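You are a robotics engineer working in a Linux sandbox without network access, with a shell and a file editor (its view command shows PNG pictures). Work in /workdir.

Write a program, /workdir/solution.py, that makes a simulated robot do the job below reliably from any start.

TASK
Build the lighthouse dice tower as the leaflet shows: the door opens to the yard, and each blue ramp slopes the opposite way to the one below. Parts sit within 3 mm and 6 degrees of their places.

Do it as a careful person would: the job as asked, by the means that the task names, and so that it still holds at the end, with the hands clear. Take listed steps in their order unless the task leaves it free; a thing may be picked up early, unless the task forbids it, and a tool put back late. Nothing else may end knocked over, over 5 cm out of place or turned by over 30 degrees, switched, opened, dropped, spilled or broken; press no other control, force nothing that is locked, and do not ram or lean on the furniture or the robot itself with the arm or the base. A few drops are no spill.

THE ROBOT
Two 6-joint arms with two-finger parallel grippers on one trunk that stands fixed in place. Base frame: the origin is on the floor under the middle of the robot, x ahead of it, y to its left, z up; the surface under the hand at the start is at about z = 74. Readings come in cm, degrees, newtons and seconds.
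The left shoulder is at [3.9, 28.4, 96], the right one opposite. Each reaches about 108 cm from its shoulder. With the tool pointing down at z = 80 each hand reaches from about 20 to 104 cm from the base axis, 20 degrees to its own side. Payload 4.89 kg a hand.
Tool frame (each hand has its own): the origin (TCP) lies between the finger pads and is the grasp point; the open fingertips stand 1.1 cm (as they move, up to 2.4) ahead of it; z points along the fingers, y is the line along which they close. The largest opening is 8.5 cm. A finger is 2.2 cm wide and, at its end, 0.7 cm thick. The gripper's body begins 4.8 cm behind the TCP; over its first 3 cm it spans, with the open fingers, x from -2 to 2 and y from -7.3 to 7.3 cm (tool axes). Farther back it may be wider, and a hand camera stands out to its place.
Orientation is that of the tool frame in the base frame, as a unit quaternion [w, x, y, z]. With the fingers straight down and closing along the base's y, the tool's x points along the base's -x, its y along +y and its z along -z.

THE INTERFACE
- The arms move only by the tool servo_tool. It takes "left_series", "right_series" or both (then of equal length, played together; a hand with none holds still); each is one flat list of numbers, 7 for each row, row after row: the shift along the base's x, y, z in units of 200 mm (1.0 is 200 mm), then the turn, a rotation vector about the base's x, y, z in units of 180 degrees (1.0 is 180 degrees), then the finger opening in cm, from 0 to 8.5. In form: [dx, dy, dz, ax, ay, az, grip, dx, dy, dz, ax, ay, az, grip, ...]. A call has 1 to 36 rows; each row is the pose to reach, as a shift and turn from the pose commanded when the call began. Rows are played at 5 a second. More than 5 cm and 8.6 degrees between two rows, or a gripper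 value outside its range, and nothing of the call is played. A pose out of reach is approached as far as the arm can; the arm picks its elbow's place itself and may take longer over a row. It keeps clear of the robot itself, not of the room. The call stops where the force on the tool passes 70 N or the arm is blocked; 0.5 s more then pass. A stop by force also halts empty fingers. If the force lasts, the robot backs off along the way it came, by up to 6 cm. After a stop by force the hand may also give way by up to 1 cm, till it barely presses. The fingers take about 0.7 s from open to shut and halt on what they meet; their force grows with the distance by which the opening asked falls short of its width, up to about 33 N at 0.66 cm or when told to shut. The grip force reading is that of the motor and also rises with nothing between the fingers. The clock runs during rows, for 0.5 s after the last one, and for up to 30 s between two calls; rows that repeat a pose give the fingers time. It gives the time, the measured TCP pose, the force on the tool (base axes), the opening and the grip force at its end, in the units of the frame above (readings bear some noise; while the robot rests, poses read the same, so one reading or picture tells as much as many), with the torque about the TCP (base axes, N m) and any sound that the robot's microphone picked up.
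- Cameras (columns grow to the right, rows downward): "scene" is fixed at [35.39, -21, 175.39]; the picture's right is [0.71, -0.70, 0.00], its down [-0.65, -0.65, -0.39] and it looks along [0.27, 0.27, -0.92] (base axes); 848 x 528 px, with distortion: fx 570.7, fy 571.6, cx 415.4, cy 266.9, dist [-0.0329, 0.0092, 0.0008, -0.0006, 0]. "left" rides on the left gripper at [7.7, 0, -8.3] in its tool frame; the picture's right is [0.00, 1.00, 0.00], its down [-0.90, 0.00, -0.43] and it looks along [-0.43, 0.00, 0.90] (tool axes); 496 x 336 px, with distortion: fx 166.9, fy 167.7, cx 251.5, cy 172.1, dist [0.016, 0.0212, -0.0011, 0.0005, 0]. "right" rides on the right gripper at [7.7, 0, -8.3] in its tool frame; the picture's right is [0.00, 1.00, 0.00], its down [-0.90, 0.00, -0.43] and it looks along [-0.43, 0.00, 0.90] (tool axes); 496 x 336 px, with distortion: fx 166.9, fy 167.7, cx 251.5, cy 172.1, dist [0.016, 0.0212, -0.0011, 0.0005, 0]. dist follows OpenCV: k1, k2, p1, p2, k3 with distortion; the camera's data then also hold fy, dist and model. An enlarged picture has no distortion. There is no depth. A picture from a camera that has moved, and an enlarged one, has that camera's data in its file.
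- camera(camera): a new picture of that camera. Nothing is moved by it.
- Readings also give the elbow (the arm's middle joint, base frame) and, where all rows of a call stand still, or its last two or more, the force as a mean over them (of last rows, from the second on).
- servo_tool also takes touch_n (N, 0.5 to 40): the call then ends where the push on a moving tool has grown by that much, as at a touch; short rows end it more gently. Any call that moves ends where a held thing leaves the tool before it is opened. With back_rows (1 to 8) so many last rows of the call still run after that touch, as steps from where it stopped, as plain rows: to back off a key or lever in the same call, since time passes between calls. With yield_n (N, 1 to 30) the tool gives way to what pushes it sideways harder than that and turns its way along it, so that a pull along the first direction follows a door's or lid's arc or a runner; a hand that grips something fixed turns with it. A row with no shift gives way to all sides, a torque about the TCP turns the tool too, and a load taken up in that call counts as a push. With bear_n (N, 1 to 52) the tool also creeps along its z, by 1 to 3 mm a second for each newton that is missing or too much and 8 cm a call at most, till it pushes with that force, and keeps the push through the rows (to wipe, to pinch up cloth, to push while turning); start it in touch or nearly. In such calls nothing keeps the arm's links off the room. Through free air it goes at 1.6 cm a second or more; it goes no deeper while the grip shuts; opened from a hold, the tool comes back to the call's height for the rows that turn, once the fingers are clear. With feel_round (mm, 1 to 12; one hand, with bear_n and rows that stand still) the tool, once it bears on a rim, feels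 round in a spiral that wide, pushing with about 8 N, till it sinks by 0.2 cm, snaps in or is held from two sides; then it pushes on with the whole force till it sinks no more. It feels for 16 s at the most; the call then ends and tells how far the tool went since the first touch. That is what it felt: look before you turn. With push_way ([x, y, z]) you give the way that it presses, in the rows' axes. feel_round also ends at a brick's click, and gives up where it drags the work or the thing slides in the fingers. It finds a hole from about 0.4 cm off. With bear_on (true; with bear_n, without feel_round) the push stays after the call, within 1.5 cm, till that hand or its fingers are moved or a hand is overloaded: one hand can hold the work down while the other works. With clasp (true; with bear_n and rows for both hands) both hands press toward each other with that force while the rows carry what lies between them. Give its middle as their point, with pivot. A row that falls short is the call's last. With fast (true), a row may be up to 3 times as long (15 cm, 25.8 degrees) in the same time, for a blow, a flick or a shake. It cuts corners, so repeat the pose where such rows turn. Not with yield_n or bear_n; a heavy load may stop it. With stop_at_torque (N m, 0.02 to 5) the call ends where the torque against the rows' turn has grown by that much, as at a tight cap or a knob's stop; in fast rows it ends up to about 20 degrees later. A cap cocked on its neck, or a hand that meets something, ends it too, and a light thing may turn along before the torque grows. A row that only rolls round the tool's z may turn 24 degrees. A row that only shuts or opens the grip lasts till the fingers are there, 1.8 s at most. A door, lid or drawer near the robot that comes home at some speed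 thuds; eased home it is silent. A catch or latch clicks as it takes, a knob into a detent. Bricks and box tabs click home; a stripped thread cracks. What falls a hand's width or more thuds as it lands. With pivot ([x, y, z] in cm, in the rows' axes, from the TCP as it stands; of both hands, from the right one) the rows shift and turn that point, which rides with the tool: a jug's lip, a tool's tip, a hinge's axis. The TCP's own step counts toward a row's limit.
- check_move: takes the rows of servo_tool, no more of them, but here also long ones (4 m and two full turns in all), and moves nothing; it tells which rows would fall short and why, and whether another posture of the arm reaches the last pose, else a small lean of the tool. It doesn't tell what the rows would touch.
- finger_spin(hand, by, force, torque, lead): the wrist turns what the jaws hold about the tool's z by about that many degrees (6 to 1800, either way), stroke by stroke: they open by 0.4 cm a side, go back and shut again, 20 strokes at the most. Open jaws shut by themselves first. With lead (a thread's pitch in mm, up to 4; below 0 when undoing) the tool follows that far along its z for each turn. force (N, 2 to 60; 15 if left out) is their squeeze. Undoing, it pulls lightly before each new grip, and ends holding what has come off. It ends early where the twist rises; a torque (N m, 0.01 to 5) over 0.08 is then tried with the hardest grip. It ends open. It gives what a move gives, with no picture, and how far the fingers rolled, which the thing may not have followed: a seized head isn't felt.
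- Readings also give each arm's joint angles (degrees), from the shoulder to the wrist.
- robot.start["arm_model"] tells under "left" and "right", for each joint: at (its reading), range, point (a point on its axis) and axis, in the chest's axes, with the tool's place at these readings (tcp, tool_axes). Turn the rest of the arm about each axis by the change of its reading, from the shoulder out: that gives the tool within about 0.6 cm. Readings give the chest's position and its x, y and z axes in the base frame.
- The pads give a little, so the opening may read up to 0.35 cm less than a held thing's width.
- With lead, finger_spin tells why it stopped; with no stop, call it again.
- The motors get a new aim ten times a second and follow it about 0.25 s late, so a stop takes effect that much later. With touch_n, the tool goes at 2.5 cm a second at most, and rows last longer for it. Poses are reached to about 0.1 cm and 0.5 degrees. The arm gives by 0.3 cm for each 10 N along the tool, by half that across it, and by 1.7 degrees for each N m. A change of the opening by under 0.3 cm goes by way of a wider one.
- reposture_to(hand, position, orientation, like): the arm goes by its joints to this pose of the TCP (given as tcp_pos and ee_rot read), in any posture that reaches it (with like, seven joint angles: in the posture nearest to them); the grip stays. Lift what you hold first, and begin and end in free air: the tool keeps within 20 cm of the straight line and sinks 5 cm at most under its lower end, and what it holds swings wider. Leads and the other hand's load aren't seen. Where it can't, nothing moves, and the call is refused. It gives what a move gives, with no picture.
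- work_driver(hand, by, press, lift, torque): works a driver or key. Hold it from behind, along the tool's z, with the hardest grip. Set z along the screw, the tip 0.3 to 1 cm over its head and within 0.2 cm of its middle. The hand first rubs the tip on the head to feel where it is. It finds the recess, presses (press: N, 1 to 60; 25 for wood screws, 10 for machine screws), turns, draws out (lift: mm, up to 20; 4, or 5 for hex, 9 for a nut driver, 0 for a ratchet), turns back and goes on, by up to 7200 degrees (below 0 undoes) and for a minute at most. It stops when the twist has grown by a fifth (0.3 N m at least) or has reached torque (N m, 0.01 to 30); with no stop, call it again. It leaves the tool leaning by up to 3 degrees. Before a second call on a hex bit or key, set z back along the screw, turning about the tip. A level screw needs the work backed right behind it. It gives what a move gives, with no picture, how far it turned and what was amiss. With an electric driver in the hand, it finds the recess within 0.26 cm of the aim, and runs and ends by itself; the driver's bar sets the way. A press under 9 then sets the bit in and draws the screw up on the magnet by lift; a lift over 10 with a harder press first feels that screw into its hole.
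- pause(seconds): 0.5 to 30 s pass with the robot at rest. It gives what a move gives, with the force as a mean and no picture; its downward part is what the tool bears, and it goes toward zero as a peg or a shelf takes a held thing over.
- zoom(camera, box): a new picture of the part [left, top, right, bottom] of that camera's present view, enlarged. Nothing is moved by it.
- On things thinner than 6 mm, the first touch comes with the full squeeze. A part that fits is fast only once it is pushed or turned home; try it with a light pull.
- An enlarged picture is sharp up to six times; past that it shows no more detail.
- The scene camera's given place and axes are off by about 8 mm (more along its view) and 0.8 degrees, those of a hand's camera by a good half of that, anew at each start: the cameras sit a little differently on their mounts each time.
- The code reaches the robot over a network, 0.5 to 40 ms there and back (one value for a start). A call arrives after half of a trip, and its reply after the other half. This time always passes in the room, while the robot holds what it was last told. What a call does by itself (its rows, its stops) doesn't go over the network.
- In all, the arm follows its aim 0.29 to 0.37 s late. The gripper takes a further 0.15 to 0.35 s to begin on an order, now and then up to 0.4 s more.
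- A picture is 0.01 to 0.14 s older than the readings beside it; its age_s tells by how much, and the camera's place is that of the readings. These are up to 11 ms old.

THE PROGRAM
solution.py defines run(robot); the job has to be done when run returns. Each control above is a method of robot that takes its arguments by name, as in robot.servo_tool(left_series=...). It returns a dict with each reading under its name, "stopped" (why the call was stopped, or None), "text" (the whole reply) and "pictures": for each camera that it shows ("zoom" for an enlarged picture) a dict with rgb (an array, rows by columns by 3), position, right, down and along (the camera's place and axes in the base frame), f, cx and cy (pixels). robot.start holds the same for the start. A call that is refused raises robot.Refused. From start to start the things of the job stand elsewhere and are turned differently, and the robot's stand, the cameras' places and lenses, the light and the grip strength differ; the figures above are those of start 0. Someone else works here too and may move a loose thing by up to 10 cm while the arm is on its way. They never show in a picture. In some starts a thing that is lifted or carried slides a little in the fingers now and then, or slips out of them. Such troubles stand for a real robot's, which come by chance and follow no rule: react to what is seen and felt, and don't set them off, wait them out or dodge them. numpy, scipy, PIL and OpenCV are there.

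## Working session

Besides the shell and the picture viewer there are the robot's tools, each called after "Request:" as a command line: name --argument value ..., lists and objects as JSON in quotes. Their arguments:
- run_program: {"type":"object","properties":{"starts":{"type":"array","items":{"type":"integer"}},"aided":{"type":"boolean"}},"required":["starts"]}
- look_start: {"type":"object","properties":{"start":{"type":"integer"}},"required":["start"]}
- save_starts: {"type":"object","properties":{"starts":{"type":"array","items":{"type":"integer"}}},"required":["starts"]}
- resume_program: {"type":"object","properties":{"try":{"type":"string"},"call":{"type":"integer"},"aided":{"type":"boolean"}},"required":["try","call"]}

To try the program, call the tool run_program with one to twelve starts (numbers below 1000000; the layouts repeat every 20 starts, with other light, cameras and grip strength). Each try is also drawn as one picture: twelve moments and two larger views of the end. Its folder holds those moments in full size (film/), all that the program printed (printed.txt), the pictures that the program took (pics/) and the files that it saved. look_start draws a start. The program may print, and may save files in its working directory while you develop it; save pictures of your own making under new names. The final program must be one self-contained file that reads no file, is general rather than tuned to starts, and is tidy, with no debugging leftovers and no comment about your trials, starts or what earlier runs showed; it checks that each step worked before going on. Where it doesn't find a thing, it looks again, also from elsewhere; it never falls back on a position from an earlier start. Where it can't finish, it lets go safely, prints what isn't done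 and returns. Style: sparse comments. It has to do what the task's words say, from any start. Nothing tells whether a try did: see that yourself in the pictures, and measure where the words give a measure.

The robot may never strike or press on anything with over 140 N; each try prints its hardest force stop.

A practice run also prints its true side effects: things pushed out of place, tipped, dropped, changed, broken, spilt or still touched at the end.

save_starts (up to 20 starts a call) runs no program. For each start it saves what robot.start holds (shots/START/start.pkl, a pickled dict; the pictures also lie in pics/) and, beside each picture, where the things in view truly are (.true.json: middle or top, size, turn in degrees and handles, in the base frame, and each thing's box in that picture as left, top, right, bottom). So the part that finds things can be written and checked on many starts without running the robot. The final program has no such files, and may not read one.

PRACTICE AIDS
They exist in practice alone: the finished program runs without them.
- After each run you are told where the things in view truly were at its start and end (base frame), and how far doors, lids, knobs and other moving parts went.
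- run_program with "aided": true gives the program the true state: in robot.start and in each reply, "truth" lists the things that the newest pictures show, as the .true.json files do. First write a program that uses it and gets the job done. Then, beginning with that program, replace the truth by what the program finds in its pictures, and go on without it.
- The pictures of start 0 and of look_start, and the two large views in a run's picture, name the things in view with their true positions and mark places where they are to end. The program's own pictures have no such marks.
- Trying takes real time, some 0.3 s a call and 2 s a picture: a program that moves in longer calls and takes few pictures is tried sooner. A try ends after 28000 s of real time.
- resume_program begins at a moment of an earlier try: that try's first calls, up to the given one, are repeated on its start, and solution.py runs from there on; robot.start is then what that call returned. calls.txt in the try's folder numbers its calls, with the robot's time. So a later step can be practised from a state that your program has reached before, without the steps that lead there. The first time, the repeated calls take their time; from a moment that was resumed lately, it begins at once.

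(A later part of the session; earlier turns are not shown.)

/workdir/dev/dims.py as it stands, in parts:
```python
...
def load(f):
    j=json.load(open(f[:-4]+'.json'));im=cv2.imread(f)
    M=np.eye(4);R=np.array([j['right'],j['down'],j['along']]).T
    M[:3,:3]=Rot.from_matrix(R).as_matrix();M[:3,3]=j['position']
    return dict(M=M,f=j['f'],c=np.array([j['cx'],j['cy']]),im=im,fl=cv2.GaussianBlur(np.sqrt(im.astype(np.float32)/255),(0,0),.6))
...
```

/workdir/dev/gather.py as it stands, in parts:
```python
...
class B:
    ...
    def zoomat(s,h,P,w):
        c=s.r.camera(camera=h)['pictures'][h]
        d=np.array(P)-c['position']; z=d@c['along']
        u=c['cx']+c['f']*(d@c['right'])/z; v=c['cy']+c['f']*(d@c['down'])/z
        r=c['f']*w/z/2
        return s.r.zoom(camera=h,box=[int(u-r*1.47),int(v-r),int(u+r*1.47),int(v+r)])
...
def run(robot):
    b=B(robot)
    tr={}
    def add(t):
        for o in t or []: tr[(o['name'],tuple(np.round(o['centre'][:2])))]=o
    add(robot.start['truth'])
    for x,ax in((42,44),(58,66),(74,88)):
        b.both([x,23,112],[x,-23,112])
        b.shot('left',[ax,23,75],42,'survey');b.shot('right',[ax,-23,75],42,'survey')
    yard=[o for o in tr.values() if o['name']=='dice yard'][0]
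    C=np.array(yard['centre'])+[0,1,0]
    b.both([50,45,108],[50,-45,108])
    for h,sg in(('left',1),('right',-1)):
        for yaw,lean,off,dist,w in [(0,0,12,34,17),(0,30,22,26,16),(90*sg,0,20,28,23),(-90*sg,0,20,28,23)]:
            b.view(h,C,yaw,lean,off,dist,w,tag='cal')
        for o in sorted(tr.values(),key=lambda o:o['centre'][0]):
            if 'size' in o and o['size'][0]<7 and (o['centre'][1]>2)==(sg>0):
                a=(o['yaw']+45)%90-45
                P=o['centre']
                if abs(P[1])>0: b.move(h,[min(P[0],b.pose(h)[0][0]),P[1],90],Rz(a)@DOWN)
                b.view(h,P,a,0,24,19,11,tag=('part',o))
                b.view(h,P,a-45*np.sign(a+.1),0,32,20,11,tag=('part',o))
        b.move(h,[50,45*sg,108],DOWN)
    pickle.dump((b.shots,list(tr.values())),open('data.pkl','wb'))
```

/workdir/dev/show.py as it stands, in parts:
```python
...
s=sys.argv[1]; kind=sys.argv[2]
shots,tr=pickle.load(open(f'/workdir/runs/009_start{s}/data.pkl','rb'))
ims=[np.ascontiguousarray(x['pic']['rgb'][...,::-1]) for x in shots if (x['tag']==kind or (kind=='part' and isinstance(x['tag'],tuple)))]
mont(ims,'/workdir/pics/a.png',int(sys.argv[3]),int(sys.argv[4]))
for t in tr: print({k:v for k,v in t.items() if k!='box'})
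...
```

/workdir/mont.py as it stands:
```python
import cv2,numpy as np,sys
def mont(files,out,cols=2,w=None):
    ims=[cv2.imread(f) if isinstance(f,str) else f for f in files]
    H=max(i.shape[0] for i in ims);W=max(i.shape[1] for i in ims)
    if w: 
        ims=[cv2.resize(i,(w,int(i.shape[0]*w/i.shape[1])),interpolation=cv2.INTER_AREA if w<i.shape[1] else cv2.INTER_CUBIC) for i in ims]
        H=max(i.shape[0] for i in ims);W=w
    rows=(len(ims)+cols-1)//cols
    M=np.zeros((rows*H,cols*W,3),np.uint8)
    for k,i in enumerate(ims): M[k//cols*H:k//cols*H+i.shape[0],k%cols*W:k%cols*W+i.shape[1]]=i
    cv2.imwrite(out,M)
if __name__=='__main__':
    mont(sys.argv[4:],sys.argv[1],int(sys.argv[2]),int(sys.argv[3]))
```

```bash
cd /workdir; cat runs/010_start16/printed.txt | cut -c1-220 | head -40; grep -n -i "feel\|felt\|went" runs/010_start16/calls.txt | cut -c1-400; tail -22 runs/010_start16/calls.txt | cut -c1-250
```

```text
yaw 90.0
[0.03 0.   1.03] [ 0.01  0.   -0.01] stopped in row 6 (right h [0.0, 0.8, 1.1] [0.05, 0.03, -0.01] 5.2 []
[0.08 0.03 0.99] [ 0.06 -0.04 -0.02] None [-1.8, -0.5, 4.5] [0.03, 0.06, 0.02] 5.2 []
[ 0.22 -0.01  1.02] [0.21 0.   0.49] stopped in row 4 (right h [-0.2, 0.0, 0.8] [0.03, 0.03, 0.0] 5.2 []
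[ 0.27 -0.02  0.99] [ 0.28 -0.02  0.46] stopped in row 5 (right h [0.9, 0.1, 1.2] [-0.01, 0.0, 0.01] 5.2 []
[-0.13 -0.01  0.8 ] [-0.07  0.05 -0.04] stopped in row 5 (right h [0.0, -0.2, 0.9] [-0.01, -0.05, 0.03] 5.2 []
[-0.18  0.    0.9 ] [-0.15  0.01 -0.03] stopped in row 6 (right h [0.0, -0.5, 1.1] [0.01, 0.04, -0.02] 5.2 []
[-0.27  0.02  0.99] [-0.37  0.04  0.46] stopped in row 5 (right h [0.7, 0.0, 1.8] [-0.01, -0.06, -0.02] 5.2 []
[-0.04  0.07  1.09] [-0.03  0.06  0.38] stopped in row 5 (right h [-0.8, -1.0, 1.3] [0.03, 0.02, 0.01] 5.2 []
[-0.06  0.21  1.02] [0.06 0.2  0.46] stopped in row 4 (right h [0.8, 0.1, 1.1] [0.01, 0.01, 0.02] 5.2 []
[0.02 0.3  0.98] [-0.01  0.3   0.46] stopped in row 5 (right h [0.1, 0.1, 1.1] [0.0, 0.0, -0.01] 5.2 []
[-0.06 -0.11  1.05] [ 0.03 -0.06  0.46] stopped in row 4 (right h [-0.7, 1.2, 0.9] [-0.01, 0.05, 0.03] 5.2 []
[ 0.03 -0.15  0.93] [ 0.03 -0.17  0.46] stopped in row 4 (right h [-0.2, -0.7, 1.7] [0.01, -0.02, -0.02] 5.2 []
[-0.05 -0.31  1.02] [-0.09 -0.33  0.42] stopped in row 5 (right h [0.6, 0.0, 0.5] [0.03, 0.01, -0.02] 5.2 []
feel [-0.44  0.42 -0.22] None [-3.4, -4.2, 8.6] [-0.03, -0.02, -0.02] 5.2 []
clock: 108.2
left_tcp_pos: [50.01, 44.93, 107.93]
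left_ee_rot: [0.0, 0.0, 1.0, 0.0]
left_contact_force: [-0.6, -0.7, -0.7]
left_mean force: [-0.02, -0.01, 0.03]
left_wrist_torque: [0.0, 0.02, 0.0]
left_opening: 8.52
left_gripper_force: 0.1
left_joint angles: [-21.5, -9.1, 0.0, 107.7, 98.6, 90.0, -21.5]
left_elbow: [0.22, 38.93, 137.93]
right_tcp_pos: [61.36, 7.92, 78.58]
right_ee_rot: [0.003, 0.70
feel [-0.05  0.43 -0.37] None [-1.3, 4.0, 6.8] [-0.02, -0.03, -0.03] 5.2 []
clock: 130.1
left_tcp_pos: [50.01, 44.95, 107.91]
left_ee_rot: [0.0, 0.0, 1.0, 0.0]
left_contact_force: [-0.1, 0.6, -0.4]
left_mean force: [-0.03, -0.01, 0.0]
left_wrist_torque: [0.0, 0.01, -0.01]
left_opening: 8.52
left_gripper_force: 0.1
left_joint angles: [-21.5, -9.1, 0.0, 107.7, 98.6, 90.0, -21.5]
left_elbow: [0.22, 38.93, 137.93]
right_tcp_pos: [61.75, 7.93, 78.43]
right_ee_rot: [0.006, 0.70
77 130.1 s servo_tool
78 131.2 s servo_tool
79 132.2 s servo_tool
80 133.3 s servo_tool
81 134.4 s servo_tool
82 136.2 s servo_tool
83 137.9 s servo_tool
84 139.4 s servo_tool
85 140.5 s servo_tool
86 142.0 s servo_tool
87 143.7 s servo_tool
88 146.9 s servo_tool
89 146.9 s zoom
90 149.4 s servo_tool
91 150.9 s servo_tool
92 152.0 s servo_tool
93 154.4 s servo_tool
94 156.3 s servo_tool
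95 160.9 s servo_tool
96 161.8 s servo_tool
97 162.7 s servo_tool
98 163.6 s servo_tool
```

View /workdir/runs/010_start16/film.png

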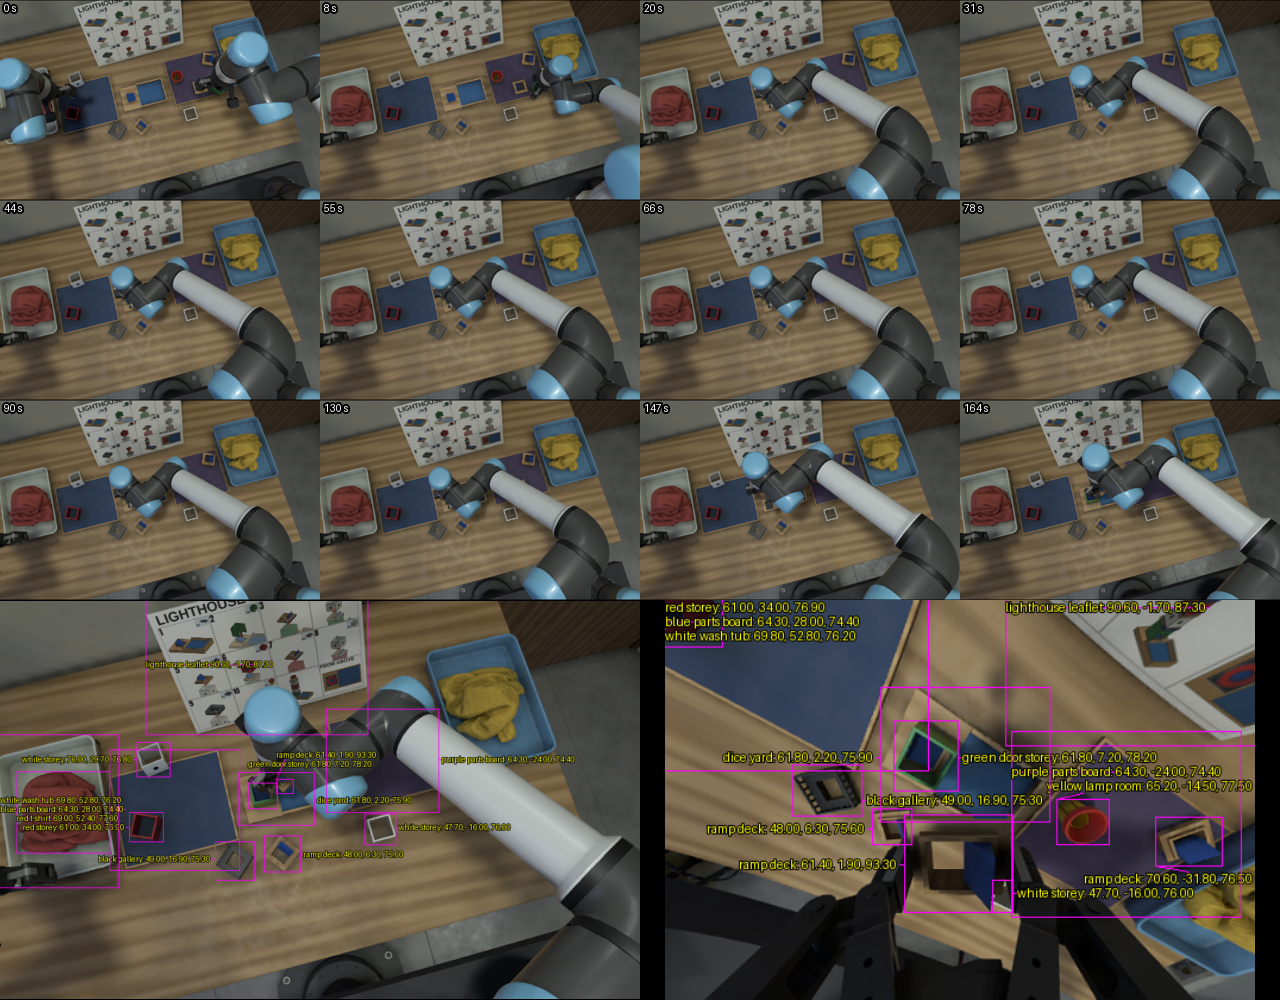

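```bash
cd /workdir; cat > dev/col.py <<'E'
import pickle,glob,numpy as np,cv2
from scipy.spatial.transform import Rotation as Rot
def proj(p,P):
    d=P-np.array(p['position']);z=d@p['along']
    return np.c_[d@p['right']/z*p['f']+p['cx'],d@p['down']/z*p['f']+p['cy']]
def ring(w,z): 
    t=np.linspace(-1,1,7)*w*.9; return np.array([q for a in t for q in([a,w,z],[a,-w,z],[w,a,z],[-w,a,z])])
pts={'green door storey':ring(2.4,5),'white storey':ring(2.4,4),'red storey':ring(2.4,4),'black gallery':ring(2.1,1.3),'ramp deck':ring(2.5,1.3)}
import matplotlib; matplotlib.use('Agg'); import matplotlib.pyplot as plt
fig,ax=plt.subplots(2,3,figsize=(18,11))
for k,f in enumerate(sorted(glob.glob('runs/009_*/data.pkl'))[:6]):
    shots,tr=pickle.load(open(f,'rb'))
    a=ax.flat[k]
    for s in shots:
        if s['tag']=='cal' and s['hand']=='left' or isinstance(s['tag'],tuple):
            im=cv2.GaussianBlur(s['pic']['rgb'].astype(np.float32),(0,0),1.5)[::7,::7].reshape(-1,3)
            L=np.log(im+4)
            a.scatter(L[:,0]-L[:,1],L[:,2]-L[:,1],c=np.clip(im/255*1.6,0,1),s=2)
    a.set_xlim(-1.2,1.7);a.set_ylim(-1.8,1.4);a.grid();a.set_title(f)
plt.tight_layout();plt.savefig('pics/a.png',dpi=85)
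E
python3 dev/col.py; python3 -c "
import pickle
s=pickle.load(open('shots/0/start.pkl','rb'))
import pprint;pprint.pprint(s['arm_model'],width=200)
print({k:(v if k!='rgb' else v.shape) for k,v in s['pictures']['left'].items()})"
```

```text
{'left': {'at': [8.83, -0.34, 0.0, 99.21, 98.87, 90.0, 8.85],
          'axis': [[0.0, 0.0, -1.0], [0.1535, 0.9882, 0.0], [0.0, 0.0, 0.0], [0.1535, 0.9882, 0.0], [-0.1535, -0.9882, 0.0], [0.9882, -0.1535, 0.0], [0.0, 0.0, 1.0]],
          'point': [[6.0, 42.0, 0.0], [3.88, 28.36, 0.0], [3.88, 28.36, 0.0], [5.64, 41.35, 42.5], [43.91, 35.4, 36.46], [41.96, 22.85, 36.46], [51.85, 21.32, 26.46]],
          'range': [[-170.0, 170.0], [-95.0, 112.0], [0.0, 0.0], [2.0, 164.0], [-66.0, 273.0], [-170.0, 170.0], [-175.0, 175.0]],
          'slides': [False, False, False, False, False, False, False],
          'tcp': [51.85, 21.32, 12.25],
          'tool_axes': [[-1.0, -0.0004, 0.0], [-0.0004, 1.0, 0.0], [0.0, 0.0, -1.0]]},
 'right': {'at': [-2.71, 17.09, 0.0, 91.75, 108.85, 90.01, -2.73],
           'axis': [[0.0, 0.0, 1.0], [0.0473, 0.9989, 0.0], [0.0, 0.0, 0.0], [0.0473, 0.9989, 0.0], [-0.0473, -0.9989, 0.0], [-0.9989, 0.0473, -0.0002], [0.0002, -0.0002, -1.0]],
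           'point': [[6.0, -42.0, 0.0], [6.65, -28.22, 0.0], [6.65, -28.22, 0.0], [18.51, -41.89, 40.62], [55.57, -43.65, 27.97], [56.17, -30.96, 27.97], [66.16, -31.43, 17.97]],
           'range': [[-170.0, 170.0], [-95.0, 112.0], [0.0, 0.0], [2.0, 164.0], [-66.0, 273.0], [-170.0, 170.0], [-175.0, 175.0]],
           'slides': [False, False, False, False, False, False, False],
           'tcp': [66.16, -31.44, 3.76],
           'tool_axes': [[-1.0, -0.0004, -0.0002], [-0.0004, 1.0, -0.0002], [0.0002, -0.0002, -1.0]]}}
{'position': array([ 44.19,  21.35, 116.5 ]), 'right': array([-5.0e-04,  1.0e+00,  2.2e-03]), 'down': array([ 9.033e-01, -5.000e-04,  4.291e-01]), 'along': array([ 0.4291,  0.0023, -0.9033]), 'f': 166.9, 'cx': 251.5, 'cy': 172.1, 'fy': 167.7, 'dist': array([ 0.016 ,  0.0212, -0.0011,  0.0005,  0.    ]), 'model': 'radial', 'age_s': 0.031, 'rgb': (336, 496, 3)}Traceback (most recent call last):
  File "/workdir/dev/col.py", line 9, in <module>
    import matplotlib; matplotlib.use('Agg'); import matplotlib.pyplot as plt
    ^^^^^^^^^^^^^^^^^
ModuleNotFoundError: No module named 'matplotlib'
```

```bash
cd /workdir; cat > dev/col.py <<'E'
import pickle,glob,numpy as np,cv2,sys
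sys.path.insert(0,'.')
from mont import mont
out=[]
for k,f in enumerate(sorted(glob.glob('runs/009_*/data.pkl'))):
  shots,tr=pickle.load(open(f,'rb'))
  for h in ('left','right'):
    a=np.full((420,390,3),255,np.uint8)
    X=lambda x:(x+1.2)*130; Y=lambda y:(1.4-y)*130
    for g in np.arange(-2,2.1,.5):
        cv2.line(a,(int(X(g)),0),(int(X(g)),420),(0,0,0) if g==0 else (210,210,210));cv2.line(a,(0,int(Y(g))),(390,int(Y(g))),(0,0,0) if g==0 else (210,210,210))
    med=[]
    for s in shots:
        if s['hand']!=h: continue
        im=cv2.GaussianBlur(s['pic']['rgb'].astype(np.float32),(0,0),1.5)[::6,::6].reshape(-1,3)
        L=np.log(im+4)
        if s['tag']=='survey': med.append(np.c_[L[:,0]-L[:,1],L[:,2]-L[:,1]]);continue
        a[np.clip(Y(L[:,2]-L[:,1]).astype(int),0,419),np.clip(X(L[:,0]-L[:,1]).astype(int),0,389)]=np.clip(im*1.6,0,255)[:,::-1]
    m=np.concatenate(med);w=(m[:,0]>.05)&(m[:,0]<.45)&(m[:,1]<-.15)&(m[:,1]>-.7)
    print(f[14:17],h,np.median(m[w],0).round(2),w.mean().round(2))
    out.append(a)
mont(out[:12],'pics/a.png',4,390)
E
python3 dev/col.py
```

```text
100 left [ 0.16 -0.3 ] 0.6
100 right [ 0.14 -0.26] 0.52
102 left [ 0.17 -0.31] 0.49
102 right [ 0.18 -0.3 ] 0.5
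103 left [ 0.13 -0.28] 0.55
103 right [ 0.14 -0.27] 0.57
109 left [ 0.22 -0.33] 0.55
109 right [ 0.2  -0.34] 0.5
110 left [ 0.16 -0.35] 0.58
110 right [ 0.18 -0.37] 0.57
111 left [ 0.2  -0.33] 0.59
111 right [ 0.15 -0.29] 0.54
114 left [ 0.18 -0.26] 0.45
114 right [ 0.17 -0.27] 0.51
119 left [ 0.2 -0.3] 0.59
119 right [ 0.15 -0.29] 0.54
124 left [ 0.21 -0.34] 0.56
124 right [ 0.2  -0.32] 0.58
137 left [ 0.12 -0.22] 0.47
137 right [ 0.13 -0.24] 0.56
```

View /workdir/pics/a.png

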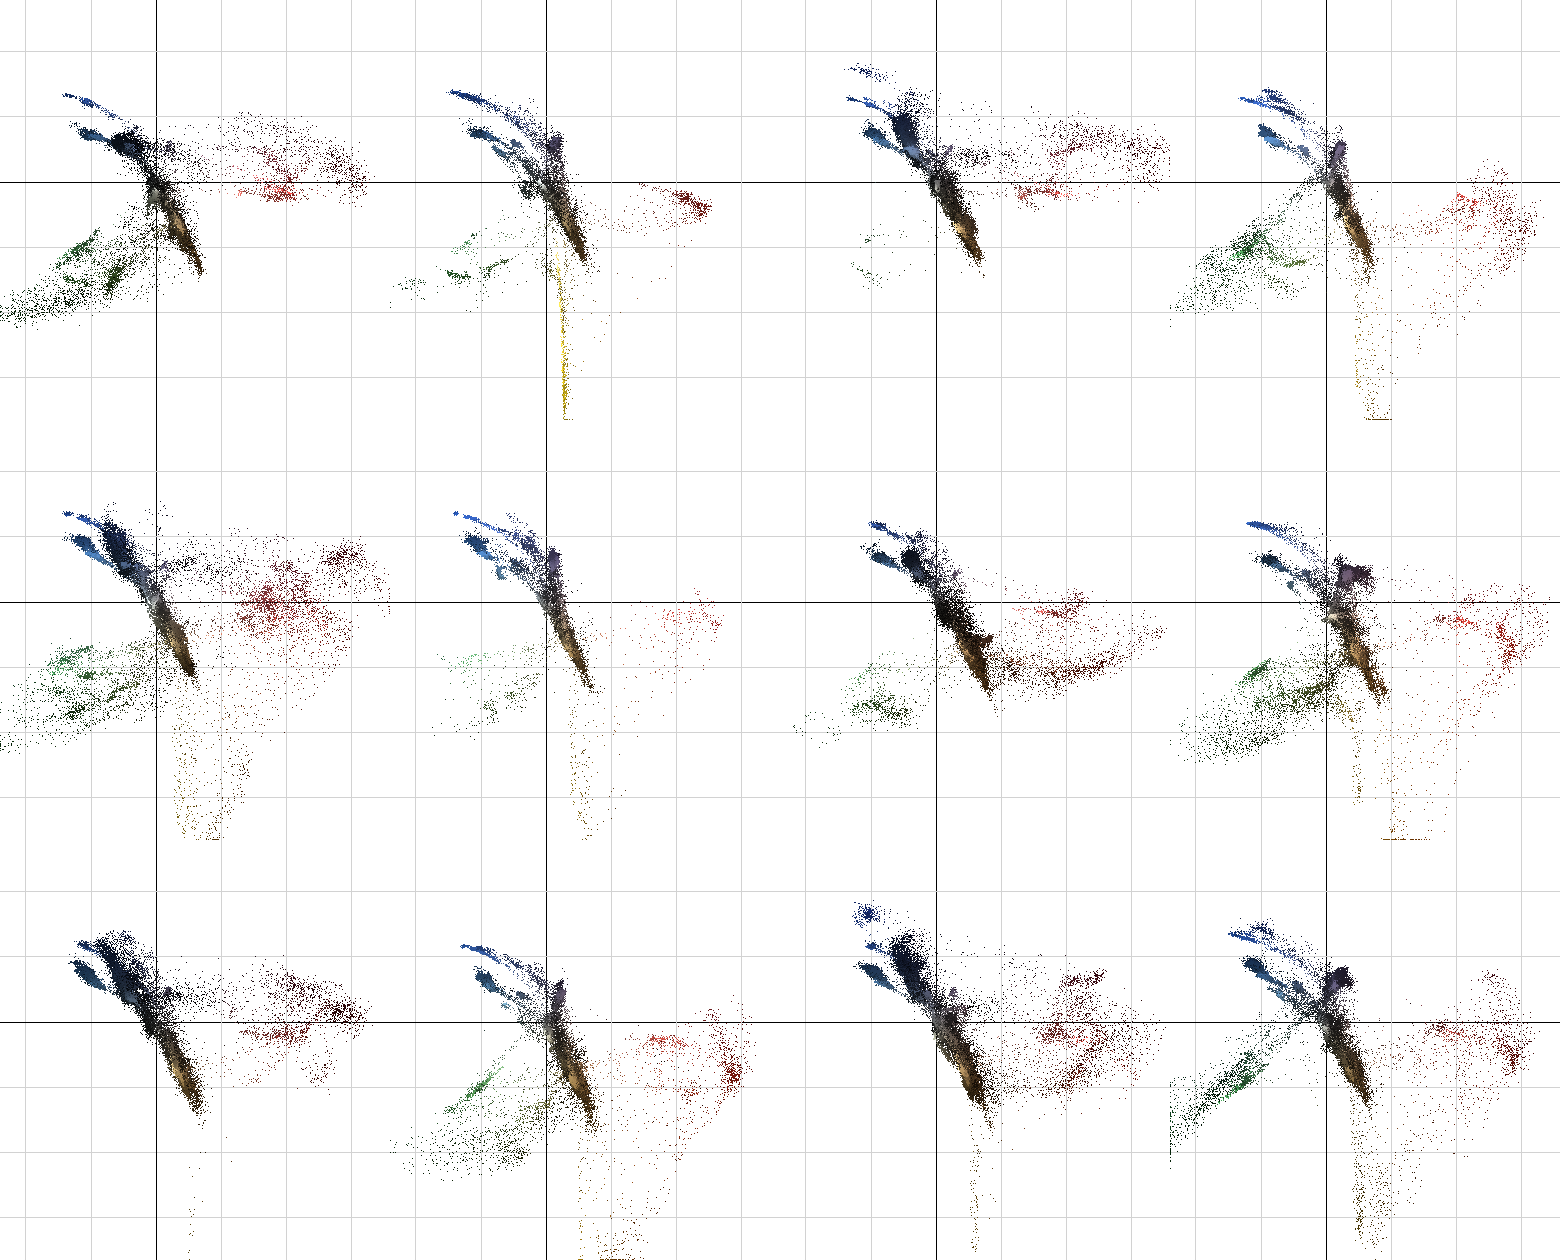

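```bash
mkdir -p /workdir/src; cd /workdir; cat > src/a_geom.py <<'E'
"""Builds the lighthouse dice tower. Lengths are in cm, angles in degrees, poses are 4 x 4 matrices."""
from itertools import product

import cv2
import numpy as np
from numpy.linalg import inv, norm
from scipy.spatial import ConvexHull
from scipy.spatial.transform import Rotation

HANDS = ('left', 'right')
UP = np.array([0., 0., 1.])


# ---------------------------------------------------------------- geometry

def rigid(shift=(0, 0, 0), turn=(0, 0, 0)):
    pose = np.eye(4)
    pose[:3, :3] = Rotation.from_rotvec(turn, degrees=True).as_matrix()
    pose[:3, 3] = shift
    return pose


def spin(x=0, y=0, z=0):
    return rigid(turn=(x, y, z))


def placed(pose, position):
    pose = pose.copy()
    pose[:3, 3] = position
    return pose


def shifted(pose, shift):
    return placed(pose, pose[:3, 3] + shift)


def apply(pose, points):
    return np.asarray(points) @ pose[:3, :3].T + pose[:3, 3]


def turn_between(a, b):
    return Rotation.from_matrix(b[:3, :3] @ a[:3, :3].T).as_rotvec(degrees=True)


def distance(a, b):
    return norm(a[:3, 3] - b[:3, 3])


def tilt(pose):
    return np.degrees(np.arccos(np.clip(pose[2, 2], -1, 1)))


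def bearing(vector):
    return np.degrees(np.arctan2(vector[1], vector[0]))


def wrap(angle):
    return (angle + 180) % 360 - 180


def ramp(value, low, high):
    return np.clip((value - low) / (high - low), 0, 1)


def swing_and_twist(pose):
    """Splits an orientation into a turn about the vertical and the least turn that then tilts it."""
    axis = np.cross(UP, pose[:3, 2])
    swing = axis / max(norm(axis), 1e-9) * tilt(pose)
    return swing, bearing((rigid(turn=-swing) @ pose)[:3, 0])


def levelled(pose):
    return rigid(pose[:3, 3], (0, 0, swing_and_twist(pose)[1]))


FLIP = spin(y=180)


# ---------------------------------------------------------------- shapes

BLUE, FELT, GREEN, RED, YELLOW, WOOD, GREY, WHITE, BLACK = range(9)
SIGHTS = np.array([[np.sqrt(1 - z * z) * np.cos(2.4 * i), np.sqrt(1 - z * z) * np.sin(2.4 * i), z]
                   for i, z in enumerate(np.linspace(-.998, .998, 500))], np.float32)


def loop(corners):
    return list(zip(corners, corners[1:] + corners[:1]))


def square(width, z):
    return loop([(x * width / 2, y * width / 2, z) for x, y in ((1, -1), (1, 1), (-1, 1), (-1, -1))])


def posts(width, z0, z1):
    return [(low[0], high[0]) for low, high in zip(square(width, z0), square(width, z1))]


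def ring(radius, z, count=24):
    return [(radius * np.cos(a), radius * np.sin(a), z) for a in np.arange(count) * 2 * np.pi / count]


def circle(radius, z):
    return loop(ring(radius / np.cos(np.pi / 24), z))


def block(x0, x1, y0, y1, z0, z1):
    return list(product((x0, x1), (y0, y1), (z0, z1)))


def tube(outer, inner, z0, z1):
    o, i = outer / 2, inner / 2
    return [block(i, o, -o, o, z0, z1), block(-o, -i, -o, o, z0, z1),
            block(-o, o, i, o, z0, z1), block(-o, o, -o, -i, z0, z1)]


def dots(lines, colour, shares=(.15, .5, .85)):
    return [(np.add(a, np.subtract(b, a) * s), colour) for a, b in lines for s in shares]


def wedge(x0, x1, z0, z1, width=3.58):
    near, far = ([(x0, y, z0), (x0, y, z1), (x1, y, z0)] for y in (-width / 2, width / 2))
    across = [(np.add(near[a], np.subtract(near[b], near[a]) * s), np.add(far[a], np.subtract(far[b], far[a]) * s))
              for a, b, shares in ((1, 2, (.2, .5, .8)), (1, 0, (.15, .35))) for s in shares]
    return loop(near) + loop(far) + list(zip(near, far)), near + far, dots(across, BLUE)


def faces_of(solids):
    faces = [np.unique(ConvexHull(np.array(s, float)).equations.round(5), axis=0) for s in solids]
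    padded = np.tile([0., 0., 0., -1.], (len(faces), max(map(len, faces)), 1))
    for row, own in zip(padded, faces):
        row[:len(own)] = own
    return padded


def in_sight(points, eye, faces):
    start = faces[..., :3] @ points.T + faces[..., 3:] + .015
    rate = faces[..., :3] @ (eye - points).T
    cut = -start / np.where(abs(rate) < 1e-9, 1e-9, rate)
    enter, leave = np.where(rate <= -1e-9, cut, 0).max(1), np.where(rate > -1e-9, cut, 1).min(1)
    return ~(np.maximum(enter, 0) < leave).any(0)


class Shape:
    """Edges, convex solids and coloured spots of a thing. A colour ~c stands for any colour but c."""

    def __init__(self, name, lines, solids, spots, alike=(0,), outlines=(), step=.3):
        self.name = name
        self.alike = [spin(z=a) for a in alike]
        self.faces = faces_of(solids)
        self.corners = np.concatenate(solids).astype(float)
        self.low, self.high = self.corners.min(0), self.corners.max(0)
        self.middle = (self.low + self.high) / 2
        samples = []
        for a, b, normal in [(a, b, (0, 0, 0)) for a, b in lines] + list(outlines):
            along = np.subtract(b, a)
            count = max(1, round(norm(along) / step))
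            samples += [(a + along * (i + .5) / count, along / norm(along), normal) for i in range(count)]
        self.points, self.tangents, self.normals = np.array(samples).transpose(1, 0, 2)
        self.spots = np.array([s[0] for s in spots], float)
        self.colours = np.array([s[1] for s in spots])
        self.sparse = np.arange(1, len(samples), 3)
        self.edge_sight = np.array([self.edges_seen(self.middle + 60 * s, self.sparse) for s in SIGHTS], np.float32)
        self.spot_sight = np.array([in_sight(self.spots, self.middle + 60 * s, self.faces) for s in SIGHTS],
                                   np.float32)

    def edges_seen(self, eye, which=slice(None)):
        rays = eye - self.points[which]
        grazing = abs((rays * self.normals[which]).sum(1)) < .13 * norm(rays, axis=1)
        return grazing & in_sight(self.points[which], eye, self.faces)

    def centre(self, pose):
        return apply(pose, self.middle)

    def resting(self, pose, position):
        """The pose turned alike whose middle is over the position and whose lowest point is at its height."""
        pose = placed(pose, (0, 0, 0))
        return placed(pose, np.subtract(position, (*self.centre(pose)[:2], apply(pose, self.corners)[:, 2].min())))

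    def nearest_alike(self, pose, other):
        if self is LAMP:
            return pose @ spin(z=swing_and_twist(inv(pose) @ other)[1])
        return min((pose @ a for a in self.alike), key=lambda p: norm(turn_between(p, other)))


QUARTERS = (0, 90, 180, 270)


def storey(name, rim, wall, height=4., door=False):
    outer, inner = 5.18, 4.42
    lines = square(outer, height) + square(inner, height) + posts(outer, 0, height)
    lines += square(outer, 0)[door:] + square(inner, 0)[door:]
    solids = tube(outer, inner, 0, height)
    spots = dots(square(4.8, height) + square(4.8, 0)[door:], rim) + dots(square(7, height), ~rim)
    for width, z in product((outer, inner), (.8, 2.4 if door else 3.2)):
        spots += dots(square(width, z)[door:], wall, (.3, .7))
    if door:
        for x in (inner / 2, outer / 2):
            lines += loop([(x, 1.6, 0), (x, 1.6, 3.2), (x, -1.6, 3.2), (x, -1.6, 0)])[:3]
        solids[:1] = [block(inner / 2, outer / 2, *span) for span in
                      ((-2, 2, 3.2, height), (1.6, 2.3, 0, height), (-2.3, -1.6, 0, height))]
        spots += dots(square(outer, .8)[:1] + square(outer, 2.4)[:1], ~wall, (.3, .5, .7))
    return Shape(name, lines, solids, spots, (0,) if door else QUARTERS)


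def ramp_deck():
    edges, slope, blue = wedge(-1.8, -.05, .55, 3.3)
    lines = square(5.77, .5) + square(5.77, 1.3) + posts(5.77, .5, 1.3) + edges
    lines += square(4.28, 1.3) + square(4.28, 1.8) + square(3.62, 1.8) + square(4.28, 0) + square(3.62, 0)
    wood = dots(square(5.1, 1.3) + square(5.1, .5) + square(3.95, 1.8)[:1], WOOD)
    return Shape('ramp deck', lines, tube(5.77, 3.62, .5, 1.3) + tube(4.28, 3.62, 0, 1.8) + [slope], blue + wood)


def gallery():
    lines = square(5.97, .5) + square(5.97, 2.6) + square(5.42, 2.6) + square(5.97, 2.3) + square(5.97, 1.3)
    lines += posts(5.97, .5, 2.6) + square(3.1, 1.3) + square(3.1, 0) + square(4.28, 0)
    solids = tube(5.97, 3.1, .5, 1.3) + tube(4.28, 3.1, 0, .5) + tube(5.97, 5.42, 2.3, 2.6)
    spots = dots(square(4.2, 1.3) + square(5.7, 2.6) + square(5.1, .5) + square(5.97, .9), BLACK)
    return Shape('black gallery', lines, solids, spots + dots(square(7.6, 1.3), ~BLACK), QUARTERS)


def lamp_room():
    lines = circle(2.58, 5.2) + circle(2.28, 5.2) + circle(2.58, 4.2) + circle(1.88, .5) + circle(1.88, 3.4)
    outlines = [(a, b, n) for a, b, n in zip(ring(1.88, .5), ring(1.88, 3.4), ring(1, 0))]
    outlines += [(a, b, n) for a, b, n in zip(ring(2.58, 4.2), ring(2.58, 5.2), ring(1, 0))]
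    solids = [ring(2.58, 5.2) + ring(2.58, 4.2) + ring(1.88, 3.4), ring(1.88, 3.4) + ring(1.88, .5),
              ring(1.5, .5, 8) + ring(1.5, 0, 8)]
    spots = [(p, RED) for p in ring(2.4, 5.2, 12) + ring(1.8, 5.2, 12) + ring(2.58, 4.7, 12)]
    spots += [(p, YELLOW) for p in ring(1.88, 1, 12) + ring(1.88, 2.4, 12)]
    spots += [(p, ~RED) for p in ring(3.4, 5.2, 12)]
    return Shape('lamp room', lines, solids, spots, range(0, 360, 30), outlines)


def dice_yard():
    edges, slope, blue = wedge(-1.8, 1.8, 1.9, 3.9)
    lines = square(4.28, 1.9) + square(4.28, 1.4) + edges + [((3.5, -4.9, 1.4), (3.5, 4.9, 1.4))]
    lines += loop([(3.5, 5.48, 1.4), (-4.48, 5.48, 1.4), (-4.48, -5.48, 1.4), (3.5, -5.48, 1.4)])[:3]
    for x, y, z in ((15.48, 5.48, 2.75), (14.9, 4.9, 2.75), (14.9, 4.9, 1.4)):
        lines += loop([(3.5, y, z), (x, y, z), (x, -y, z), (3.5, -y, z)])[:3]
    solids = [block(-4.48, 15.48, -5.48, 5.48, 0, 1.4), block(-2.14, 2.14, -2.14, 2.14, 1.4, 1.9), slope,
              block(3.5, 15.48, 4.9, 5.48, 1, 2.75), block(3.5, 15.48, -5.48, -4.9, 1, 2.75),
              block(14.9, 15.48, -5.48, 5.48, 1, 2.75)]
    spots = blue + dots([((x, -4.5, 1.4), (x, 4.5, 1.4)) for x in (4.5, 7.5, 10.5, 13.5)], FELT)
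    spots += dots([((-4, y, 1.4), (3.4, y, 1.4)) for y in (-4.5, -3, 3, 4.5)], WOOD)
    return Shape('dice yard', lines, solids, spots)


LEAFLET_LEAN = spin(y=27)


def leaflet():
    def outline(margin):
        return loop(list(apply(LEAFLET_LEAN, [(0, y * (21 - margin), z) for y, z in
                                              ((1, margin), (-1, margin), (-1, 29.7 - margin), (1, 29.7 - margin))])))
    shares = np.linspace(.03, .97, 12)
    spots = dots(outline(1) + outline(2.5), GREY, shares) + dots(outline(-1.5)[:1], ~GREY, shares)
    spots += dots(outline(-1.5)[1::2], ~GREY, shares[:4] * .5) 
    return Shape('leaflet', outline(0), [apply(LEAFLET_LEAN, block(0, .4, -21, 21, 0, 29.7))], spots, step=.6)


DOOR_STOREY = storey('green door storey', GREEN, GREEN, 5., door=True)
WHITE_STOREY, RED_STOREY = storey('white storey', WHITE, GREY), storey('red storey', RED, RED)
DECK, GALLERY, LAMP, YARD, LEAFLET = ramp_deck(), gallery(), lamp_room(), dice_yard(), leaflet()
E
cat > src/b_see.py <<'E'


# ---------------------------------------------------------------- pictures

def sample(image, pixels):
    pixels = np.asarray(pixels, np.float32)
    return cv2.remap(image, pixels[..., 0], pixels[..., 1], cv2.INTER_LINEAR)


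def blur(image, sigma):
    return cv2.GaussianBlur(image, (0, 0), sigma)


class View:
    """An enlarged picture. Its scale is in pixels per cm at the things of interest."""

    def __init__(self, picture, depth, mount, blockers=()):
        self.given = placed(np.eye(4), picture['position'])
        axes = np.array([picture['right'], picture['down'], picture['along']]).T
        self.given[:3, :3] = Rotation.from_matrix(axes).as_matrix()
        self.mount, self.blockers = mount, list(blockers)
        self.focal, self.centre = picture['f'], np.array([picture['cx'], picture['cy']])
        self.scale = self.focal / depth
        rgb = picture['rgb'].astype(np.float32)
        self.size = np.array(rgb.shape[1::-1])
        self.image = blur(rgb, max(.6, self.scale / 45))
        self.shrink = min(1, 9 / self.scale)
        small = cv2.resize(rgb, None, fx=self.shrink, fy=self.shrink, interpolation=cv2.INTER_AREA)
        logs, scale = np.log(blur(small, .5) + 4), self.scale * self.shrink
        self.colours = self.colour_maps(logs, scale)
        gx, gy = (cv2.Sobel(logs, cv2.CV_32F, *order, scale=1 / 8) for order in ((1, 0), (0, 1)))
        lean = np.dstack([(gy * gy - gx * gx).sum(2), -2 * (gx * gy).sum(2)])
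        lean /= norm(lean, axis=2, keepdims=True) + .006
        self.grain = {width: blur(lean, width * scale) for width in (.12, .28, .7)}

    @staticmethod
    def colour_maps(logs, scale):
        a, b, light = logs[..., 0] - logs[..., 1], logs[..., 2] - logs[..., 1], logs[..., 1]
        above = light - blur(light, 2.5 * scale)
        grey = ramp(np.hypot(1.3 * a, b), .3, .15)
        return [ramp(b, .35, .55) * ramp(-a, .05, .25),
                ramp(b, .15, .3) * ramp(-a, .25, .4),
                ramp(np.minimum(-a, -b), .03, .22),
                ramp(np.minimum(a, a - b), .35, .6),
                ramp(-b - abs(a), .4, .65),
                ramp(a, .02, .1) * ramp(-b, .08, .2) * ramp(abs(b + 1.7 * a), .4, .2),
                grey,
                ramp(np.hypot(1.3 * a, b), .45, .25) * ramp(above, 0, .25),
                grey * ramp(above, .5, .1)]

    @property
    def pose(self):
        return self.given @ self.mount

    def pixels(self, local):
        return local[..., :2] / np.maximum(local[..., 2:], .1) * self.focal + self.centre

    def project(self, points):
        return self.pixels(apply(inv(self.pose), points))

    def holds(self, pixels, margin=3):
        return ((pixels > margin) & (pixels < self.size - 1 - margin)).all(-1)

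    def coarse(self, image, pixels):
        return sample(image, (pixels + .5) * self.shrink - .5)

    def open_to(self, points):
        clear = self.holds(self.project(points))
        for faces, pose in self.blockers:
            clear &= in_sight(apply(inv(pose), points), apply(inv(pose), self.pose[:3, 3]), faces)
        return clear


def rate(shape, poses, views, width):
    """How well each of many poses suits the blurred edges and the colours of the pictures."""
    kinds = np.unique(shape.colours)
    edge, colour = np.zeros((2, len(poses))), np.zeros((2, len(poses), len(kinds)))
    points, tangents, spots = (a.astype(np.float32) for a in
                               (shape.points[shape.sparse], shape.tangents[shape.sparse], shape.spots))
    for view, first in product(views, range(0, len(poses), 2000)):
        batch = slice(first, first + 2000)
        local = (inv(view.pose) @ poses[batch]).astype(np.float32)
        turn, shift = local[:, :3, :3].transpose(0, 2, 1), local[:, None, :3, 3]
        sight = ((-(turn @ local[:, :3, 3:])[..., 0] - shape.middle).astype(np.float32) @ SIGHTS.T).argmax(1)
        at, along = points @ turn + shift, tangents @ turn
        pixels = view.pixels(at)
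        dx, dy = (along[..., k] - along[..., 2] * at[..., k] / at[..., 2] for k in (0, 1))
        seen, grain = shape.edge_sight[sight] * view.holds(pixels), view.coarse(view.grain[width], pixels)
        edge[0, batch] += (seen * (grain[..., 0] * (dx * dx - dy * dy) + grain[..., 1] * 2 * dx * dy)).sum(1)
        edge[1, batch] += (seen * (dx * dx + dy * dy)).sum(1)
        pixels = view.pixels(spots @ turn + shift)
        seen = shape.spot_sight[sight] * view.holds(pixels)
        for k, kind in enumerate(kinds):
            own = shape.colours == kind
            value = view.coarse(view.colours[max(kind, ~kind)], pixels[:, own])
            colour[0, batch, k] += (seen[:, own] * (value if kind >= 0 else 1 - value)).sum(1)
            colour[1, batch, k] += seen[:, own].sum(1)
    shares = (colour[0] + .4) / (colour[1] + .8)
    return (edge[0] / (edge[1] + 10) + .1).clip(0) * (shares.prod(1) * shares.min(1)) ** (1 / (len(kinds) + 1))


def match_edges(shape, pose, view, reach):
    """Seeks each visible edge point across its edge. Gives points, normals, offsets in pixels and weights."""
    local = inv(view.pose) @ pose
    which = shape.edges_seen(inv(local)[:3, 3]) & view.open_to(apply(pose, shape.points))
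    points = shape.points[which]
    if len(points) < 2:
        return np.zeros((0, 3)), np.zeros((0, 2)), np.zeros(0), np.zeros(0)
    pixels = view.pixels(apply(local, points))
    along = view.pixels(apply(local, points + .01 * shape.tangents[which])) - pixels
    length = norm(along, axis=1) + 1e-9
    along /= length[:, None]
    across = along[:, ::-1] * (1, -1)
    reach = max(2., reach * view.scale)
    steps = np.arange(-np.ceil(reach) - 1.5, np.ceil(reach) + 2, .5)
    line = pixels[:, None] + across[:, None] * steps[:, None]
    profile = np.mean([sample(view.image, line + along[:, None] * k * max(1, .05 * view.scale))
                       for k in range(-2, 3)], axis=0)
    slope = norm((profile[:, 2:] - profile[:, :-2]) / (profile.mean(1, keepdims=True) + 10), axis=2)
    slope *= max(1, view.scale / 15)
    before, here, after, steps = slope[:, :-2], slope[:, 1:-1], slope[:, 2:], steps[2:-2]
    merit = (here > before) * (here >= after) * np.sqrt(here) * np.exp(-(steps / reach) ** 2 * 1.5)
    pick = np.arange(len(points)), merit.argmax(1)
    bend = np.minimum(before[pick] - 2 * here[pick] + after[pick], -1e-9)
    offsets = steps[pick[1]] + np.clip(.25 * (before[pick] - after[pick]) / bend, -.5, .5)
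    weights = (merit[pick] > 0) * ramp(here[pick], .02, .12) * ramp(length * 100 / view.scale, .1, .6)
    return points, across, offsets, weights


LOOSE = np.array([3, 3, 3, 20, 20, 20.])
STANDING = np.array([3, 3, 3, .01, .01, 20.])


def fit(shape, pose, views, reaches=(.3, .2, .15, .1, .1, .07, .07), spread=LOOSE, mount=None):
    """Draws the shape's edges onto those in the pictures; with a mount, that is corrected as well."""
    spread = np.r_[spread, [.7] * 6] * np.tile([1] * 3 + [np.pi / 180] * 3, 2)
    count, moved = 6 if mount is None else 12, np.zeros(12)
    for reach in reaches:
        rows, offsets, weights, bounds = [], [], [], []
        for view in views:
            points, across, offset, weight = match_edges(shape, pose, view, reach)
            local = inv(view.pose) @ pose
            at = apply(local, points)
            pull = np.c_[across, -(across * at[:, :2]).sum(1) / at[:, 2]] * view.focal / at[:, 2:]
            own = pull @ local[:3, :3]
            rows.append(np.c_[own, np.cross(points - shape.middle, own), -pull, -np.cross(at, pull)][:, :count])
            offsets.append(offset)
            weights.append(weight)
            bounds.append(np.full(len(offset), max(.6, reach * view.scale / 3)))
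        rows, offsets, weights, bounds = map(np.concatenate, (rows, offsets, weights, bounds))
        step, prior = np.zeros(count), 1 / spread[:count] ** 2
        for slack in (2, 1.4, 1, 1):
            trust = weights / (1 + ((offsets - rows @ step) / (slack * bounds)) ** 2) ** 2 / (3 * bounds) ** 2
            step = np.linalg.solve(rows.T * trust @ rows + np.diag(prior),
                                   rows.T @ (trust * offsets) - prior * moved[:count])
        moved[:count] += step
        pose = pose @ rigid(shape.middle + step[:3], np.degrees(step[3:6])) @ rigid(-shape.middle)
        if mount is not None:
            mount[:] = mount @ rigid(step[6:9], np.degrees(step[9:]))
    return pose


def likeness(shape, pose, views):
    """From 0 to 1: the share of the edges that are there, times the agreement of the colours."""
    found, total, values = 0, 15, {}
    for view in views:
        _, _, offsets, weights = match_edges(shape, pose, view, .1)
        found += (weights * np.exp(-(offsets / max(1, .06 * view.scale)) ** 2)).sum()
        total += len(weights)
        spots = apply(pose, shape.spots)
        seen = view.open_to(spots) & in_sight(shape.spots, apply(inv(pose), view.pose[:3, 3]), shape.faces)
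        for kind in np.unique(shape.colours[seen]):
            value = view.coarse(view.colours[max(kind, ~kind)], view.project(spots[None, seen & (shape.colours == kind)]))
            values.setdefault(kind, [.5]).extend(value[0] if kind >= 0 else 1 - value[0])
    shares = [np.mean(v) for v in values.values()] or [0]
    return found / total * (np.prod(shares) * min(shares)) ** (1 / (len(shares) + 1))


def jitter(shape, pose, views, spread, widths=(.28, .28, .28, .12, .12), count=300):
    """Homes in on the best pose nearby by drawing ever tighter clouds of poses."""
    draws = np.random.default_rng(0)
    mean, cover = np.zeros(6), np.diag(np.square(spread))
    for width in widths:
        steps = draws.multivariate_normal(mean, cover, count)
        steps[0] = mean
        poses = np.tile(pose, (count, 1, 1))
        poses[:, :3, :3] = Rotation.from_rotvec(steps[:, 3:], degrees=True).as_matrix() @ pose[:3, :3]
        poses[:, :3, 3] = shape.centre(pose) + steps[:, :3] - poses[:, :3, :3] @ shape.middle
        order = np.argsort(-rate(shape, poses, views, width))[:count // 12]
        mean, cover = steps[order].mean(0), .2 * cover + np.cov(steps[order].T)
    return poses[order[0]]


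def polish(shape, pose, views, spread=(.4, .4, .4, 6, 6, 6)):
    """The best pose near a rough one, and its likeness. Doors and ramps are tried facing all four ways."""
    pose = fit(shape, jitter(shape, pose, views, spread), views)
    options = [pose]
    if shape in (DECK, DOOR_STOREY):
        options += [fit(shape, pose @ spin(z=a), views, (.15, .1, .07)) for a in QUARTERS[1:]]
    return max(((p, likeness(shape, p, views)) for p in options), key=lambda found: found[1])


def postures(shape, tumbled):
    """Ways in which a loose part may rest on the table."""
    lying = [spin(x=79)] if shape is LAMP else []
    if tumbled:
        lying += {LAMP: [FLIP], GALLERY: [FLIP, spin(x=90)],
                  DECK: [spin(y=159), spin(y=90), spin(y=-90), spin(x=90), spin(x=-90)],
                  DOOR_STOREY: [FLIP] + [spin(x=90) @ spin(z=a) for a in QUARTERS]}.get(shape, [spin(x=90)])
    return [spin(z=a) for a in range(0, 360 // len(shape.alike), 15)] + [
        spin(z=a) @ rest for rest in lying for a in range(0, 360, 15)]


def spread_over(shape, orientations, positions):
    poses = np.tile([shape.resting(o, (0, 0, 0)) for o in orientations], (len(positions), 1, 1, 1))
    poses[..., :3, 3] += positions[:, None]
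    return poses.reshape(-1, 4, 4)


def grid(x0, x1, y0, y1, step, z):
    x, y = np.meshgrid(np.arange(x0, x1 + 1e-6, step), np.arange(y0, y1 + 1e-6, step))
    return np.c_[x.ravel(), y.ravel(), np.full(x.size, z)]


def peaks(shape, poses, scores, count, apart=2.5):
    centres = poses[:, :3, :3] @ shape.middle + poses[:, :3, 3]
    scores, best = scores.copy(), []
    while len(best) < count and len(scores) and scores.max() > .06:
        k = scores.argmax()
        best.append(poses[k])
        scores[norm(centres - centres[k], axis=1) < apart] = 0
    return best


def search(shape, view, positions, count, tumbled=False):
    """Candidates (pose, likeness) for a part that rests near one of the positions."""
    key = blur(view.colours[shape.colours[0]], 1.8 * view.scale * view.shrink)
    pixels = view.project(positions + UP * shape.middle[2])
    inside = view.holds(pixels, 2 * view.scale)
    positions, pixels = positions[inside], pixels[inside]
    if len(positions):
        positions = positions[view.coarse(key, pixels[None])[0] > .035]
    if not len(positions):
        return []
    poses = spread_over(shape, postures(shape, tumbled), positions)
    return [polish(shape, p, [view]) for p in peaks(shape, poses, rate(shape, poses, [view], .28), count)]
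E
cat > dev/lib.py <<'E'
import sys,glob,pickle,time,os
import numpy as np,cv2
sys.path.insert(0,'/workdir')
from mont import mont
src=''.join(open(f).read() for f in sorted(glob.glob('/workdir/src/[a-y]_*.py')))
exec(compile(src,'sol','exec'),globals())
KIND={'green door storey':DOOR_STOREY,'white storey':WHITE_STOREY,'red storey':RED_STOREY,'ramp deck':DECK,'black gallery':GALLERY,'yellow lamp room':LAMP,'dice yard':YARD}
def draw(view,items,k=1.5,gain=1.5):
    im=cv2.resize(np.clip((view.image[...,::-1]/255)**.75*255*1.1,0,255).astype(np.uint8),None,fx=k,fy=k,interpolation=cv2.INTER_CUBIC)
    for sh,p,txt in items:
        eye=apply(inv(p),view.pose[:3,3]); W=apply(p,sh.points); ok=sh.edges_seen(eye)&view.open_to(W)
        for u in view.project(W[ok]): cv2.circle(im,tuple(np.round(((u+.5)*k-.5)*8).astype(int)),6,(0,255,255),-1,cv2.LINE_AA,3)
        u=view.project(sh.centre(p))*k
        cv2.putText(im,txt,(int(u[0])-30,int(u[1])),0,.45,(255,0,255),1,cv2.LINE_AA)
    return im
def data(s): return pickle.load(open(f'/workdir/runs/009_start{s}/data.pkl','rb'))
STARTS=[100,102,103,109,110,111,114,119,124,137]
E
cat > dev/t1.py <<'E'
from lib import *
t=time.time()
for s in map(int,sys.argv[1:]):
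    shots,tr=data(s); ims=[]; res={}
    for x in shots:
        if x['tag']!='survey': continue
        v=View(x['pic'],45,np.eye(4)); items=[]
        for sh in (DOOR_STOREY,WHITE_STOREY,RED_STOREY,DECK,GALLERY,LAMP):
            for p,l in search(sh,v,grid(26,104,-56,56,.6,74.45),4):
                c=sh.centre(p)
                m=[o for o in tr if KIND.get(o['name']) is sh and norm(c[:2]-o['centre'][:2])<2.5]
                res.setdefault((sh.name,tuple(m[0]['centre']) if m else None),[]).append((round(l,2),c.round(1),round(tilt(p)),round(wrap(bearing(p[:,0])-m[0]['yaw'])) if m else None))
                if l>.2: items.append((sh,p,f'{sh.name[:5]} {l:.2f}'))
        ims.append(draw(v,items))
    print('==',s,round(time.time()-t,1))
    for o in tr:
        if o['name'] in KIND and o['name']!='dice yard':
            r=sorted(res.get((KIND[o['name']].name,tuple(o['centre'])),[]),key=lambda a:-a[0])
            print(' ',o['name'][:8],o['centre'],o['tilt'],[a[0] for a in r],r and ((r[0][1]-o['centre']).round(1),r[0][2:]))
    print('  false',[(k[0][:5],*max(r,key=lambda a:a[0])[:2]) for k,r in res.items() if k[1] is None])
    mont(ims,f'/workdir/pics/a.png',2,744)
E
cd dev; time python3 t1.py 100 | sed 's/np.float64//g;s/array//g'
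```

```text
== 100 27.0
  green do [79.4, 14.4, 76.5] 0 [(0.67), (0.55), (0.25)] (([-0.1, -0.3,  0.2]), (1, 0))
  ramp dec [50.9, -2.0, 75.6] 0 [(0.67), (0.67), (0.33), (0.31)] (([-0.4, -0.1,  0.2]), (1, 0))
  white st [79.4, -0.2, 76.0] 0 [(0.68), (0.63), (0.61), (0.54)] (([-0.4, -0.2,  0.3]), (0, 179))
  ramp dec [49.6, -20.9, 75.6] 0 [(0.61), (0.45)] (([-0.5, -0.1,  0.1]), (2, 0))
  red stor [66.3, 38.9, 76.9] 0 [(0.72), (0.56), (0.34)] (([-0.1, -0.1,  0.4]), (1, 180))
  ramp dec [67.0, -27.2, 76.5] 0 [(0.47), (0.36)] (([-0.5, -0.1,  0.4]), (3, 0))
  white st [56.5, -11.3, 76.6] 11 [(0.65), (0.54), (0.27)] (([-0.5, -0.1,  0.3]), (11, 1))
  black ga [79.2, 26.6, 76.2] 0 [(0.58), (0.39)] (([ 0.3,  0. , -1.1]), (11, -90))
  yellow l [84.7, -25.5, 76.3] 79 [(0.6), (0.57), (0.42), (0.24), (0.17)] (([ 0.1, -0.1, -0.5]), (81, -176))
  false [('white', (0.31), ([86.7, 49.5, 78.4])), ('red s', (0.3), ([67.9, 50.7, 77.4])), ('ramp ', (0.4), ([67.8, 11.8, 74.8])), ('black', (0.35), ([ 56.4, -10.4,  74.1])), ('green', (0.28), ([74.5, 14.6, 78.8])), ('lamp ', (0.25), ([66.8, 39. , 77.1]))]
real	0m30.375s
user	0m45.721s
sys	0m1.454s
```

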